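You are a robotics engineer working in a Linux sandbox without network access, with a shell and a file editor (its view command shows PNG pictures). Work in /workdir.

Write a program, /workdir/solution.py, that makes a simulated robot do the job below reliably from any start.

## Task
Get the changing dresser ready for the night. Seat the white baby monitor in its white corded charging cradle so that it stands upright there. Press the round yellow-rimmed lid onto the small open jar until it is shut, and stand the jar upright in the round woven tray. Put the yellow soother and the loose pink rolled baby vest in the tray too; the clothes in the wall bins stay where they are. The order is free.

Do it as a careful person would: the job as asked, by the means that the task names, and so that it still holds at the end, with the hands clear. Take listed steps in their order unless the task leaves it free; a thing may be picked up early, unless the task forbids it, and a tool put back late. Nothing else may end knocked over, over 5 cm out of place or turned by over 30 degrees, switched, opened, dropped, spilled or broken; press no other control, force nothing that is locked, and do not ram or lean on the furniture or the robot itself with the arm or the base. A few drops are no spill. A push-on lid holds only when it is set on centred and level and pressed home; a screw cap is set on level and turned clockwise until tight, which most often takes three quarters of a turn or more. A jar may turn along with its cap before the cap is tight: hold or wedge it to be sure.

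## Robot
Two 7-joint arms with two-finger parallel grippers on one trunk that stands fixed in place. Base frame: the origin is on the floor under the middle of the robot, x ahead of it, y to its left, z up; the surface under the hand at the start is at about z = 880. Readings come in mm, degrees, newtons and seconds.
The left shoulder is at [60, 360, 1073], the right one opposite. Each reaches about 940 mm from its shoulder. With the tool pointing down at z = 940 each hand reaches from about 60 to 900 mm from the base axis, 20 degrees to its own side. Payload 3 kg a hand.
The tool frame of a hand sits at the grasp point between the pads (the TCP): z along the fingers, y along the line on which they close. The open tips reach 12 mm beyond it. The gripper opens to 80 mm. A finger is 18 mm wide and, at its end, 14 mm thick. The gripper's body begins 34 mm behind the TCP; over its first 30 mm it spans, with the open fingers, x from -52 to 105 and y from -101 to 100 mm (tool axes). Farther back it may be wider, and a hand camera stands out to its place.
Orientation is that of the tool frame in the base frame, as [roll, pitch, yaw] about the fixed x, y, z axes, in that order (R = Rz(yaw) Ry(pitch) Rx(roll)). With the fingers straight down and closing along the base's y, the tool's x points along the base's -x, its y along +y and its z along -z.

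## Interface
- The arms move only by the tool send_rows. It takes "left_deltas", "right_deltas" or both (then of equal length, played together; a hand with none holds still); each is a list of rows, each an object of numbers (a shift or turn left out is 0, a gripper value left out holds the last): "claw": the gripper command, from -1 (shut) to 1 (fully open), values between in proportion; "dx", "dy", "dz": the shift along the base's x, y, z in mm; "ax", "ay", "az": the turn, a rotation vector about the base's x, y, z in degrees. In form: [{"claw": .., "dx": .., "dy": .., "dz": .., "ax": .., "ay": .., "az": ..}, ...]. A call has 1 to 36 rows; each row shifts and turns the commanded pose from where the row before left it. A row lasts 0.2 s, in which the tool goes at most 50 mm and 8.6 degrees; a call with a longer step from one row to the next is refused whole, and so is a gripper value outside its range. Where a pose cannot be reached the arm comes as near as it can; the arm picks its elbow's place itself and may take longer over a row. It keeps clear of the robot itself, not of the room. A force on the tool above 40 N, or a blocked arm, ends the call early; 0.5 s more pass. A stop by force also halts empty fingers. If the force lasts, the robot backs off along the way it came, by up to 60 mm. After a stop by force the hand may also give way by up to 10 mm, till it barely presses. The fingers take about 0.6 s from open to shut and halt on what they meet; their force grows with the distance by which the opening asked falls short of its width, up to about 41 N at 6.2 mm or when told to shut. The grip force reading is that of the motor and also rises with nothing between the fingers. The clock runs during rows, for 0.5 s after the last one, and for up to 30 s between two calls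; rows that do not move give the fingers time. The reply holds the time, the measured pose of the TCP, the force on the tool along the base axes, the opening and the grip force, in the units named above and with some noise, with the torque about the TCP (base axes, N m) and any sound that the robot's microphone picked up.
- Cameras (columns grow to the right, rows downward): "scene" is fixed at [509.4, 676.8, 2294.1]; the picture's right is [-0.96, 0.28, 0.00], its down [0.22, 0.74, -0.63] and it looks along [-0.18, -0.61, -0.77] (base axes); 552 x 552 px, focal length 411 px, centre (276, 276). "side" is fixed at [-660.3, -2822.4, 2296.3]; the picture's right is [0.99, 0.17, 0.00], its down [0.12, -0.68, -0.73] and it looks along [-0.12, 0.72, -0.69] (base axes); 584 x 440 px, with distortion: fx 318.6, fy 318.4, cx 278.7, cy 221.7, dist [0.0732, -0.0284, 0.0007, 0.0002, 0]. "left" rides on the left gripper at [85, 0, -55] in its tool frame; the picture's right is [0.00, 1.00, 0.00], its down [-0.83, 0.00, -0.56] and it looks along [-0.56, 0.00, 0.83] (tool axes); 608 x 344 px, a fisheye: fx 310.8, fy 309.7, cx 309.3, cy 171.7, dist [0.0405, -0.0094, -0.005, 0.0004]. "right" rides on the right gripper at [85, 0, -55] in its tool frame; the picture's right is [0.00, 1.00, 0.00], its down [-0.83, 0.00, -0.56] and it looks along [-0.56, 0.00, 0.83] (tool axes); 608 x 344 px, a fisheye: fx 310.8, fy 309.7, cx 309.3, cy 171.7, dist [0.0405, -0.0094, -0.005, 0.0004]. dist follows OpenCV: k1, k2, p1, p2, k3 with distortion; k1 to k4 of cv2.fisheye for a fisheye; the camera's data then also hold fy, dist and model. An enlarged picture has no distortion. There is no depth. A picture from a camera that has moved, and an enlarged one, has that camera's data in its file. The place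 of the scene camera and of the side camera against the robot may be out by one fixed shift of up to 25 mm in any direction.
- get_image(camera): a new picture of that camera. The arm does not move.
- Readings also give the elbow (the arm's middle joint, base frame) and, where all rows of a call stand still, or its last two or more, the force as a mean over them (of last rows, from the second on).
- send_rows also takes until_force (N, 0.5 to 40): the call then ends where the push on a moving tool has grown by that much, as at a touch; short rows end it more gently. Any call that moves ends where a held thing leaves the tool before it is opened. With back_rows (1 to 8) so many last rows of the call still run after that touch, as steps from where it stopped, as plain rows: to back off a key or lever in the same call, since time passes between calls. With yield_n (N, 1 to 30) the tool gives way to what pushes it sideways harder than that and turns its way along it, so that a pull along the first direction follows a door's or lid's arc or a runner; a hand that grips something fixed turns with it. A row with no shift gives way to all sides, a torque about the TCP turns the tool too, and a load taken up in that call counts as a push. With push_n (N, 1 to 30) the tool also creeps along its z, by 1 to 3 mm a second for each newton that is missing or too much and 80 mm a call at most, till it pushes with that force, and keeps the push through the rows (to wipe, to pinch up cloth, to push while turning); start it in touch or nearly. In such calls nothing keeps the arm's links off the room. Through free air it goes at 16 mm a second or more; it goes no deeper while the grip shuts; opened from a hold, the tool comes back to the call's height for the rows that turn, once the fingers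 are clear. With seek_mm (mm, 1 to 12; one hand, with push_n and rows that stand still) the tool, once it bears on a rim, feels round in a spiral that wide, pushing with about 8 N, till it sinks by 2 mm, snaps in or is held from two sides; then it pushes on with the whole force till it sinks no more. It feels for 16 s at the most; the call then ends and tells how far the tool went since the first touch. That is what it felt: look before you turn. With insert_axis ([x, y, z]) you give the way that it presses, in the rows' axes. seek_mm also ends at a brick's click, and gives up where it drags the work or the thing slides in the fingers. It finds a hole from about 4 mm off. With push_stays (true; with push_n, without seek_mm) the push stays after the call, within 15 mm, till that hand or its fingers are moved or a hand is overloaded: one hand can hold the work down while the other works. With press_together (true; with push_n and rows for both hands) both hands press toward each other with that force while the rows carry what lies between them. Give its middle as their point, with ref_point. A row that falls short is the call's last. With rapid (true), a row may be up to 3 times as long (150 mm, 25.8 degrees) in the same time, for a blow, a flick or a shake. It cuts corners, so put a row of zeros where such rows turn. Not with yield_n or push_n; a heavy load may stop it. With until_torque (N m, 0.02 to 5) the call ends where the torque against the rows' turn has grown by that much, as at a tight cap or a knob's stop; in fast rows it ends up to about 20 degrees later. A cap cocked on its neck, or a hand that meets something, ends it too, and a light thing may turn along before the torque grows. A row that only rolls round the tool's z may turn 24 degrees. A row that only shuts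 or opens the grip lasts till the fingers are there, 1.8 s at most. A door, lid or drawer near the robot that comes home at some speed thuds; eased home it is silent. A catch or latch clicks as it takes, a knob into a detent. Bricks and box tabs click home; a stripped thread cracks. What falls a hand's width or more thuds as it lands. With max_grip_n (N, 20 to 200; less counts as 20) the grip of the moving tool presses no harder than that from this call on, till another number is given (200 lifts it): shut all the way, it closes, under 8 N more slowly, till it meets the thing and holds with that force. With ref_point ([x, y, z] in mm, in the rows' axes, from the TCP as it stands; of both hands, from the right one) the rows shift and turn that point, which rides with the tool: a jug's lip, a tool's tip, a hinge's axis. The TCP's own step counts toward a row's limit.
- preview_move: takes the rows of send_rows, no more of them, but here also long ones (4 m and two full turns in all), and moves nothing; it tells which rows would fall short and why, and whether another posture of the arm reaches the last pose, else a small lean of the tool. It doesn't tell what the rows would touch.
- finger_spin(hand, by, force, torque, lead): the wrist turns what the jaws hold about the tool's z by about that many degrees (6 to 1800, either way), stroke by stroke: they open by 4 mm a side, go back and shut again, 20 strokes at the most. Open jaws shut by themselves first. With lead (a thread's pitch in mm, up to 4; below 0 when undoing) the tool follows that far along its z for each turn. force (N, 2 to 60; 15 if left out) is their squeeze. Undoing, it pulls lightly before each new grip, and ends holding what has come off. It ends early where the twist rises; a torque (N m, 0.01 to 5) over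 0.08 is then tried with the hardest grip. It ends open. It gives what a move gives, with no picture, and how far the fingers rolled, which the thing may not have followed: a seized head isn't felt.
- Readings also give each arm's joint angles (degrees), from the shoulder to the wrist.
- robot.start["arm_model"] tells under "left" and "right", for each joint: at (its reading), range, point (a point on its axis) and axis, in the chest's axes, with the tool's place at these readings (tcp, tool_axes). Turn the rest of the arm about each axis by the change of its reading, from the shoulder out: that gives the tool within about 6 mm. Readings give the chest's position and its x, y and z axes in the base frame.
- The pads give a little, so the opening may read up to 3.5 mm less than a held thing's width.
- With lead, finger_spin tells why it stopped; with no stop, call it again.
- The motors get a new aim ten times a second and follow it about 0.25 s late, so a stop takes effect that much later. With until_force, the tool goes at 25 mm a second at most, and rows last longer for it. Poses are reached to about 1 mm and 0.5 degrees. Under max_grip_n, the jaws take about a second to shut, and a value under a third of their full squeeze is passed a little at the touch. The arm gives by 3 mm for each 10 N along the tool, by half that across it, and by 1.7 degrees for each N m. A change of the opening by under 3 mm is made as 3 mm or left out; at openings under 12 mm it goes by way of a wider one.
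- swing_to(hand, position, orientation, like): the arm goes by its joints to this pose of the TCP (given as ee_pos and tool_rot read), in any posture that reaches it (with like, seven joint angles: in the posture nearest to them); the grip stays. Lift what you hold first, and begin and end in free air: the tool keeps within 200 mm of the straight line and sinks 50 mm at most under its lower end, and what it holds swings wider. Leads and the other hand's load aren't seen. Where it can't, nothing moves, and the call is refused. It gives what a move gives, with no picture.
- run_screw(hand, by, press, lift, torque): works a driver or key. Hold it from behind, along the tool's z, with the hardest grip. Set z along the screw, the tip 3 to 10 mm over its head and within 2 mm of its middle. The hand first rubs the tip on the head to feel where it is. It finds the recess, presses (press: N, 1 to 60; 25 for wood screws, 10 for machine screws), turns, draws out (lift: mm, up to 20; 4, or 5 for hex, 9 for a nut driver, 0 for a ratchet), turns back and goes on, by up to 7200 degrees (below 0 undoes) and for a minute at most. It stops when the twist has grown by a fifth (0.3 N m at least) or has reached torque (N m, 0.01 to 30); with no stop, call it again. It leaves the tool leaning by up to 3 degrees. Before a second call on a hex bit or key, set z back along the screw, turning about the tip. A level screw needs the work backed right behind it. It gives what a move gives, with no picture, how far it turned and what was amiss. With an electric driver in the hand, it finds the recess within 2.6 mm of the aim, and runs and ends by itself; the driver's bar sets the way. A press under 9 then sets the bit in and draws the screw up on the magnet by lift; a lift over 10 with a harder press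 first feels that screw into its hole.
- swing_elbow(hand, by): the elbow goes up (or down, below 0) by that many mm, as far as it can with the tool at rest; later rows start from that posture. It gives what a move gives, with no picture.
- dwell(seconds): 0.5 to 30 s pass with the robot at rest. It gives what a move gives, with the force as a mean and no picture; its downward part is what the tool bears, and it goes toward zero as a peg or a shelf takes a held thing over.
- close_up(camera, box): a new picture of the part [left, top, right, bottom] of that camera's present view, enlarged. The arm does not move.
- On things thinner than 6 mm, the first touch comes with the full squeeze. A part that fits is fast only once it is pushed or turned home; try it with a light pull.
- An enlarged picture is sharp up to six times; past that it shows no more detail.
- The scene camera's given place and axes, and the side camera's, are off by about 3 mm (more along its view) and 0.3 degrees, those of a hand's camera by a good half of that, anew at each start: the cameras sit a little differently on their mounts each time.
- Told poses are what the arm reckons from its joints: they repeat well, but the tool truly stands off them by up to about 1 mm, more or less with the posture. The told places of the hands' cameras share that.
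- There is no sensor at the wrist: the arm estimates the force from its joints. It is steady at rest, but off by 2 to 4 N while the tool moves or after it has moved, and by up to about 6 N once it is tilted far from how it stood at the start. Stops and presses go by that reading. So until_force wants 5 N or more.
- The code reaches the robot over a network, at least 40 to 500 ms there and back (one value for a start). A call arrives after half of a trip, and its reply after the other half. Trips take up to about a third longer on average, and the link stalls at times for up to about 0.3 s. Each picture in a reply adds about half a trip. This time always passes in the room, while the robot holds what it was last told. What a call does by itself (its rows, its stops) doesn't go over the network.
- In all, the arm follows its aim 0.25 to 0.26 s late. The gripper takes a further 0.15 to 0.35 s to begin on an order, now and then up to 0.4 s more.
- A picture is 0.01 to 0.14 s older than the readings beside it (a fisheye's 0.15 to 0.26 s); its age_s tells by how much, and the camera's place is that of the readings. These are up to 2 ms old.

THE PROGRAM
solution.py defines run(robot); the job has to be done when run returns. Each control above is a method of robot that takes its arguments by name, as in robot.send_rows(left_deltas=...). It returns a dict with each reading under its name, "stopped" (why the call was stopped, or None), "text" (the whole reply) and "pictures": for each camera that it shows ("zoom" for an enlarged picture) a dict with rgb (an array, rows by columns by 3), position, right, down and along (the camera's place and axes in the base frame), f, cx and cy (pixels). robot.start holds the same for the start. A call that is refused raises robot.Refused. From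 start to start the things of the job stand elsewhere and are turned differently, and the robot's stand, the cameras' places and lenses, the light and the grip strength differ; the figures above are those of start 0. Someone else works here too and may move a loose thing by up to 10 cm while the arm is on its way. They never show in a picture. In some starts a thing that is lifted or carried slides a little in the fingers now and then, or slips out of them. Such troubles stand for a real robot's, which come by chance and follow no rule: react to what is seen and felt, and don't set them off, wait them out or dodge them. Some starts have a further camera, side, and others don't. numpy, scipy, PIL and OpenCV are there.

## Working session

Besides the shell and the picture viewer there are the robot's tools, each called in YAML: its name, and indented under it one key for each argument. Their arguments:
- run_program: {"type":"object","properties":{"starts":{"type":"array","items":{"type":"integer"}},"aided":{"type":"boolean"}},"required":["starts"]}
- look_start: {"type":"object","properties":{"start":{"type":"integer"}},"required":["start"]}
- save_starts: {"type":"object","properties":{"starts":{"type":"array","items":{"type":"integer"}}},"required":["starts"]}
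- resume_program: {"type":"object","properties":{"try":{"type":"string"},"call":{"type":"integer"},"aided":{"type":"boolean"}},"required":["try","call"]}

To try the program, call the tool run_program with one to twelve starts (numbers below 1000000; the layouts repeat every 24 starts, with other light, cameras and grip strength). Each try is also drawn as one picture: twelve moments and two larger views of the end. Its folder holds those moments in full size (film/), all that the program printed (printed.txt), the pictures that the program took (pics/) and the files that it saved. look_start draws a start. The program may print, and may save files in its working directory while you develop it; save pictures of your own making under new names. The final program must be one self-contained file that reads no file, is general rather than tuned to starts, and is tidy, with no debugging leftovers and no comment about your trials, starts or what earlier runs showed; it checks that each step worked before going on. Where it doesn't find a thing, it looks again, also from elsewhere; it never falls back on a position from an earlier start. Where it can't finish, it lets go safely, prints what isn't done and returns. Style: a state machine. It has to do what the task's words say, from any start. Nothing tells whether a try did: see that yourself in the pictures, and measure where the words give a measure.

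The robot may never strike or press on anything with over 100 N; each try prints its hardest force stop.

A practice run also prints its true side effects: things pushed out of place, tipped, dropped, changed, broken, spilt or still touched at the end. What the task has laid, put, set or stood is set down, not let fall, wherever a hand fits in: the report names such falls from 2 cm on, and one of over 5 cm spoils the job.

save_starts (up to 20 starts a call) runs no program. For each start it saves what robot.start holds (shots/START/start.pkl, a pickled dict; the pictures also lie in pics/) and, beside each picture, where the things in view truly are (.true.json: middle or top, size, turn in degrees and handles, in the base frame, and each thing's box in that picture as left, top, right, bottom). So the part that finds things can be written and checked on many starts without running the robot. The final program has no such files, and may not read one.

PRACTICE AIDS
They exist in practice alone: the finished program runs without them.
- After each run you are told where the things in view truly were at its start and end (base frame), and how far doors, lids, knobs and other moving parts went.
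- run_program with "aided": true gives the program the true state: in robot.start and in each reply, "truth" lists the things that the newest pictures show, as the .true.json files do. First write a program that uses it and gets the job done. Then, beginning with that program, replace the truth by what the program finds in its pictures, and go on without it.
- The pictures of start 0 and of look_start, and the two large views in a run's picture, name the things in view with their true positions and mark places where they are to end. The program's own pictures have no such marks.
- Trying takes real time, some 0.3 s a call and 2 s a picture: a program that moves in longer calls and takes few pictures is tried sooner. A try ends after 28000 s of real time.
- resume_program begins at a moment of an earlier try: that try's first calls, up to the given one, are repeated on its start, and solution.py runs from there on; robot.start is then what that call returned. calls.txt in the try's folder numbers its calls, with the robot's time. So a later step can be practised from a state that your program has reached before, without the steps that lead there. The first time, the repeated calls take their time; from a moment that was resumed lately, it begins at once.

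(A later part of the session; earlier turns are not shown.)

```bash
cd /workdir && cat tools/endv.py && OMP_NUM_THREADS=1 python3 tools/endv.py 031; ls -la view/a.jpg; for d in runs/030_* runs/031_*; do echo "$d: $(cat $d/printed.txt | tr '\n' '|')"; done; ls runs/031_start418
```

```text
"""endv.py RUN : crop of the tray in the last picture of each try that shows most wicker + yellow"""
import sys,glob,os,json; sys.path[:0]=['/workdir']
from core import *
ims=[]
for d in sorted(glob.glob(f'/workdir/runs/{int(sys.argv[1]):03d}_start*')):
    fs=[f for f in sorted(glob.glob(d+'/pics/*.png'),key=lambda f:int(os.path.basename(f).split('_')[0])) if f.endswith(('left.png','right.png'))]
    best=None
    for f in fs[-2:]:
        j=json.load(open(f[:-3]+'json')); j['rgb']=cv2.imread(f)[:,:,::-1].copy(); p=Picture(j,WOOD_HUES); m=(p.colours['wicker']>.8).astype(np.uint8)
        c=max(cv2.findContours(m,cv2.RETR_EXTERNAL,cv2.CHAIN_APPROX_SIMPLE)[0],key=cv2.contourArea,default=None)
        if c is not None and p.position[2]>1150 and (best is None or cv2.contourArea(c)>best[0]): best=cv2.contourArea(c),f,cv2.boundingRect(c)
    im=cv2.imread(best[1]); x,y,w,h=best[2]; s=max(w,h)+20
    im=cv2.resize(cv2.getRectSubPix(im,(s,s),(x+w/2,y+h/2)),(330,330),interpolation=cv2.INTER_CUBIC)[::-1,::-1].copy()
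    cv2.putText(im,d.split('start')[1],(4,20),0,.7,(0,0,255),2); ims.append(im)
ims+=[ims[0]*0]*(-len(ims)%4)
cv2.imwrite('/workdir/view/a.jpg',np.vstack([np.hstack(ims[i:i+4]) for i in range(0,len(ims),4)]))
-rw-r--r-- 1 agent agent 305834 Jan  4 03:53 view/a.jpg
runs/030_start400: 
runs/030_start401: CARRY: the soother slipped from the fingers|
runs/030_start402: APPROACH: the soother has moved|
runs/030_start403: APPROACH: the monitor has moved|CARRY: the soother slipped from the fingers|
runs/030_start404: 
runs/030_start405: 
runs/030_start406: 
runs/030_start407: 
runs/030_start408: 
runs/030_start409: APPROACH: the soother has moved|
runs/030_start410: CARRY: the soother slipped from the fingers|
runs/030_start411: 
runs/031_start412: 
runs/031_start413: 
runs/031_start414: APPROACH: the soother has moved|
runs/031_start415: APPROACH: the soother has moved|
runs/031_start416: 
runs/031_start417: 
runs/031_start418: CARRY: the lid slipped from the fingers|
runs/031_start419: 
runs/031_start420: 
runs/031_start421: 
runs/031_start422: 
runs/031_start423: 
calls.txt
film
film.png
pics
printed.txt
solution.py
```

View /workdir/runs/031_start418/film.png

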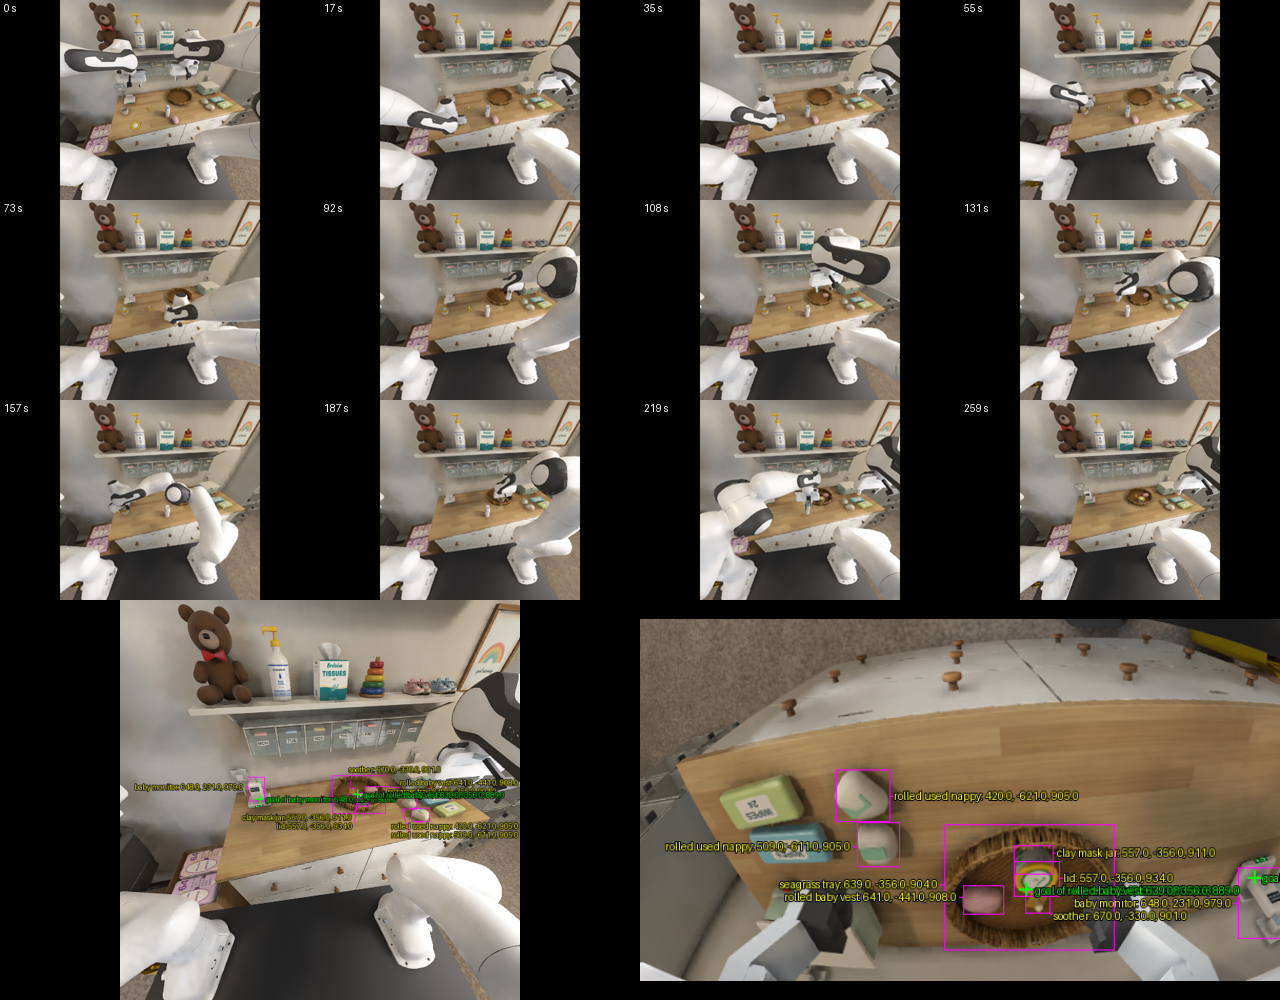

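View /workdir/view/a.jpg

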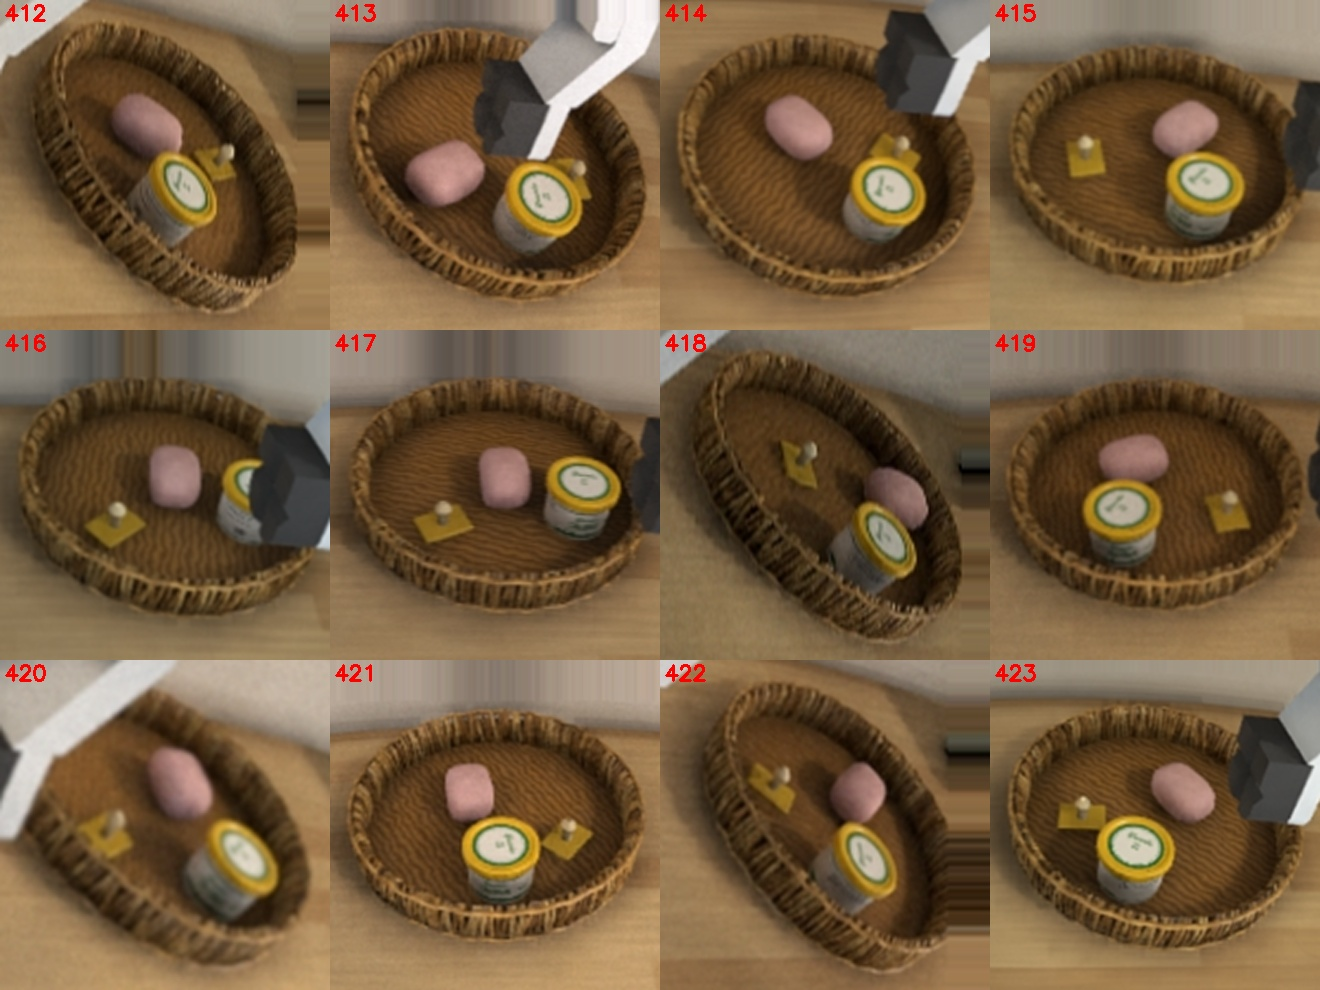

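```bash
cd /workdir && md5sum solution.py runs/031_start418/solution.py && grep -nE "open\(|pickle|truth|imwrite|imread|np\.load|start ?[0-9]|TODO|debug" solution.py; grep -nE "^(import|from) " solution.py; sed -n 1,30p solution.py; grep -n "print(" solution.py
```

```text
ba13a69107c7aff3e76e752bc3521b21  solution.py
ba13a69107c7aff3e76e752bc3521b21  runs/031_start418/solution.py
1044:    def open(self, opening):
1427:        hand.open(max(hand.opening, opening_for(self.move.grip.width)) if self.move else OPEN)
1590:                giver.open(OPEN)
1594:                taker.open(OPEN)
1680:        hand.open(opening_for(load.width))
7:import copy
8:import itertools
9:from collections import Counter, namedtuple
10:from contextlib import suppress
11:from enum import Enum, auto
12:from functools import cached_property
14:import cv2
15:import numpy as np
16:from numpy.lib.stride_tricks import sliding_window_view
17:from scipy.spatial.transform import Rotation
"""Get the changing dresser ready for the night.

The hand cameras find the things by colour and fit their known shapes to the pictures.  A planner
picks the hand, the grip and the way that keep clear of everything, and a state machine works
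through the jobs, looking again before and after every step.  Units: mm, degrees, newtons.
"""
import copy
import itertools
from collections import Counter, namedtuple
from contextlib import suppress
from enum import Enum, auto
from functools import cached_property

import cv2
import numpy as np
from numpy.lib.stride_tricks import sliding_window_view
from scipy.spatial.transform import Rotation

TABLE = 880.0
HANDS = ("left", "right")
UP = np.array([0.0, 0.0, 1.0])


# ----------------------------------------------------------------------------------------- geometry

def frame(position=(0, 0, 0), yaw=0.0, pitch=0.0, roll=0.0):
    pose = np.eye(4)
    pose[:3, :3] = Rotation.from_euler("xyz", [roll, pitch, yaw], degrees=True).as_matrix()
    pose[:3, 3] = position
    return pose
1357:                print(f"{state.name}: {setback}")
1514:                print(f"SURVEY: {setback}")
1710:                print(f"FINISH: {setback}")
1712:            print("Not done:", TO_DO[name])
```

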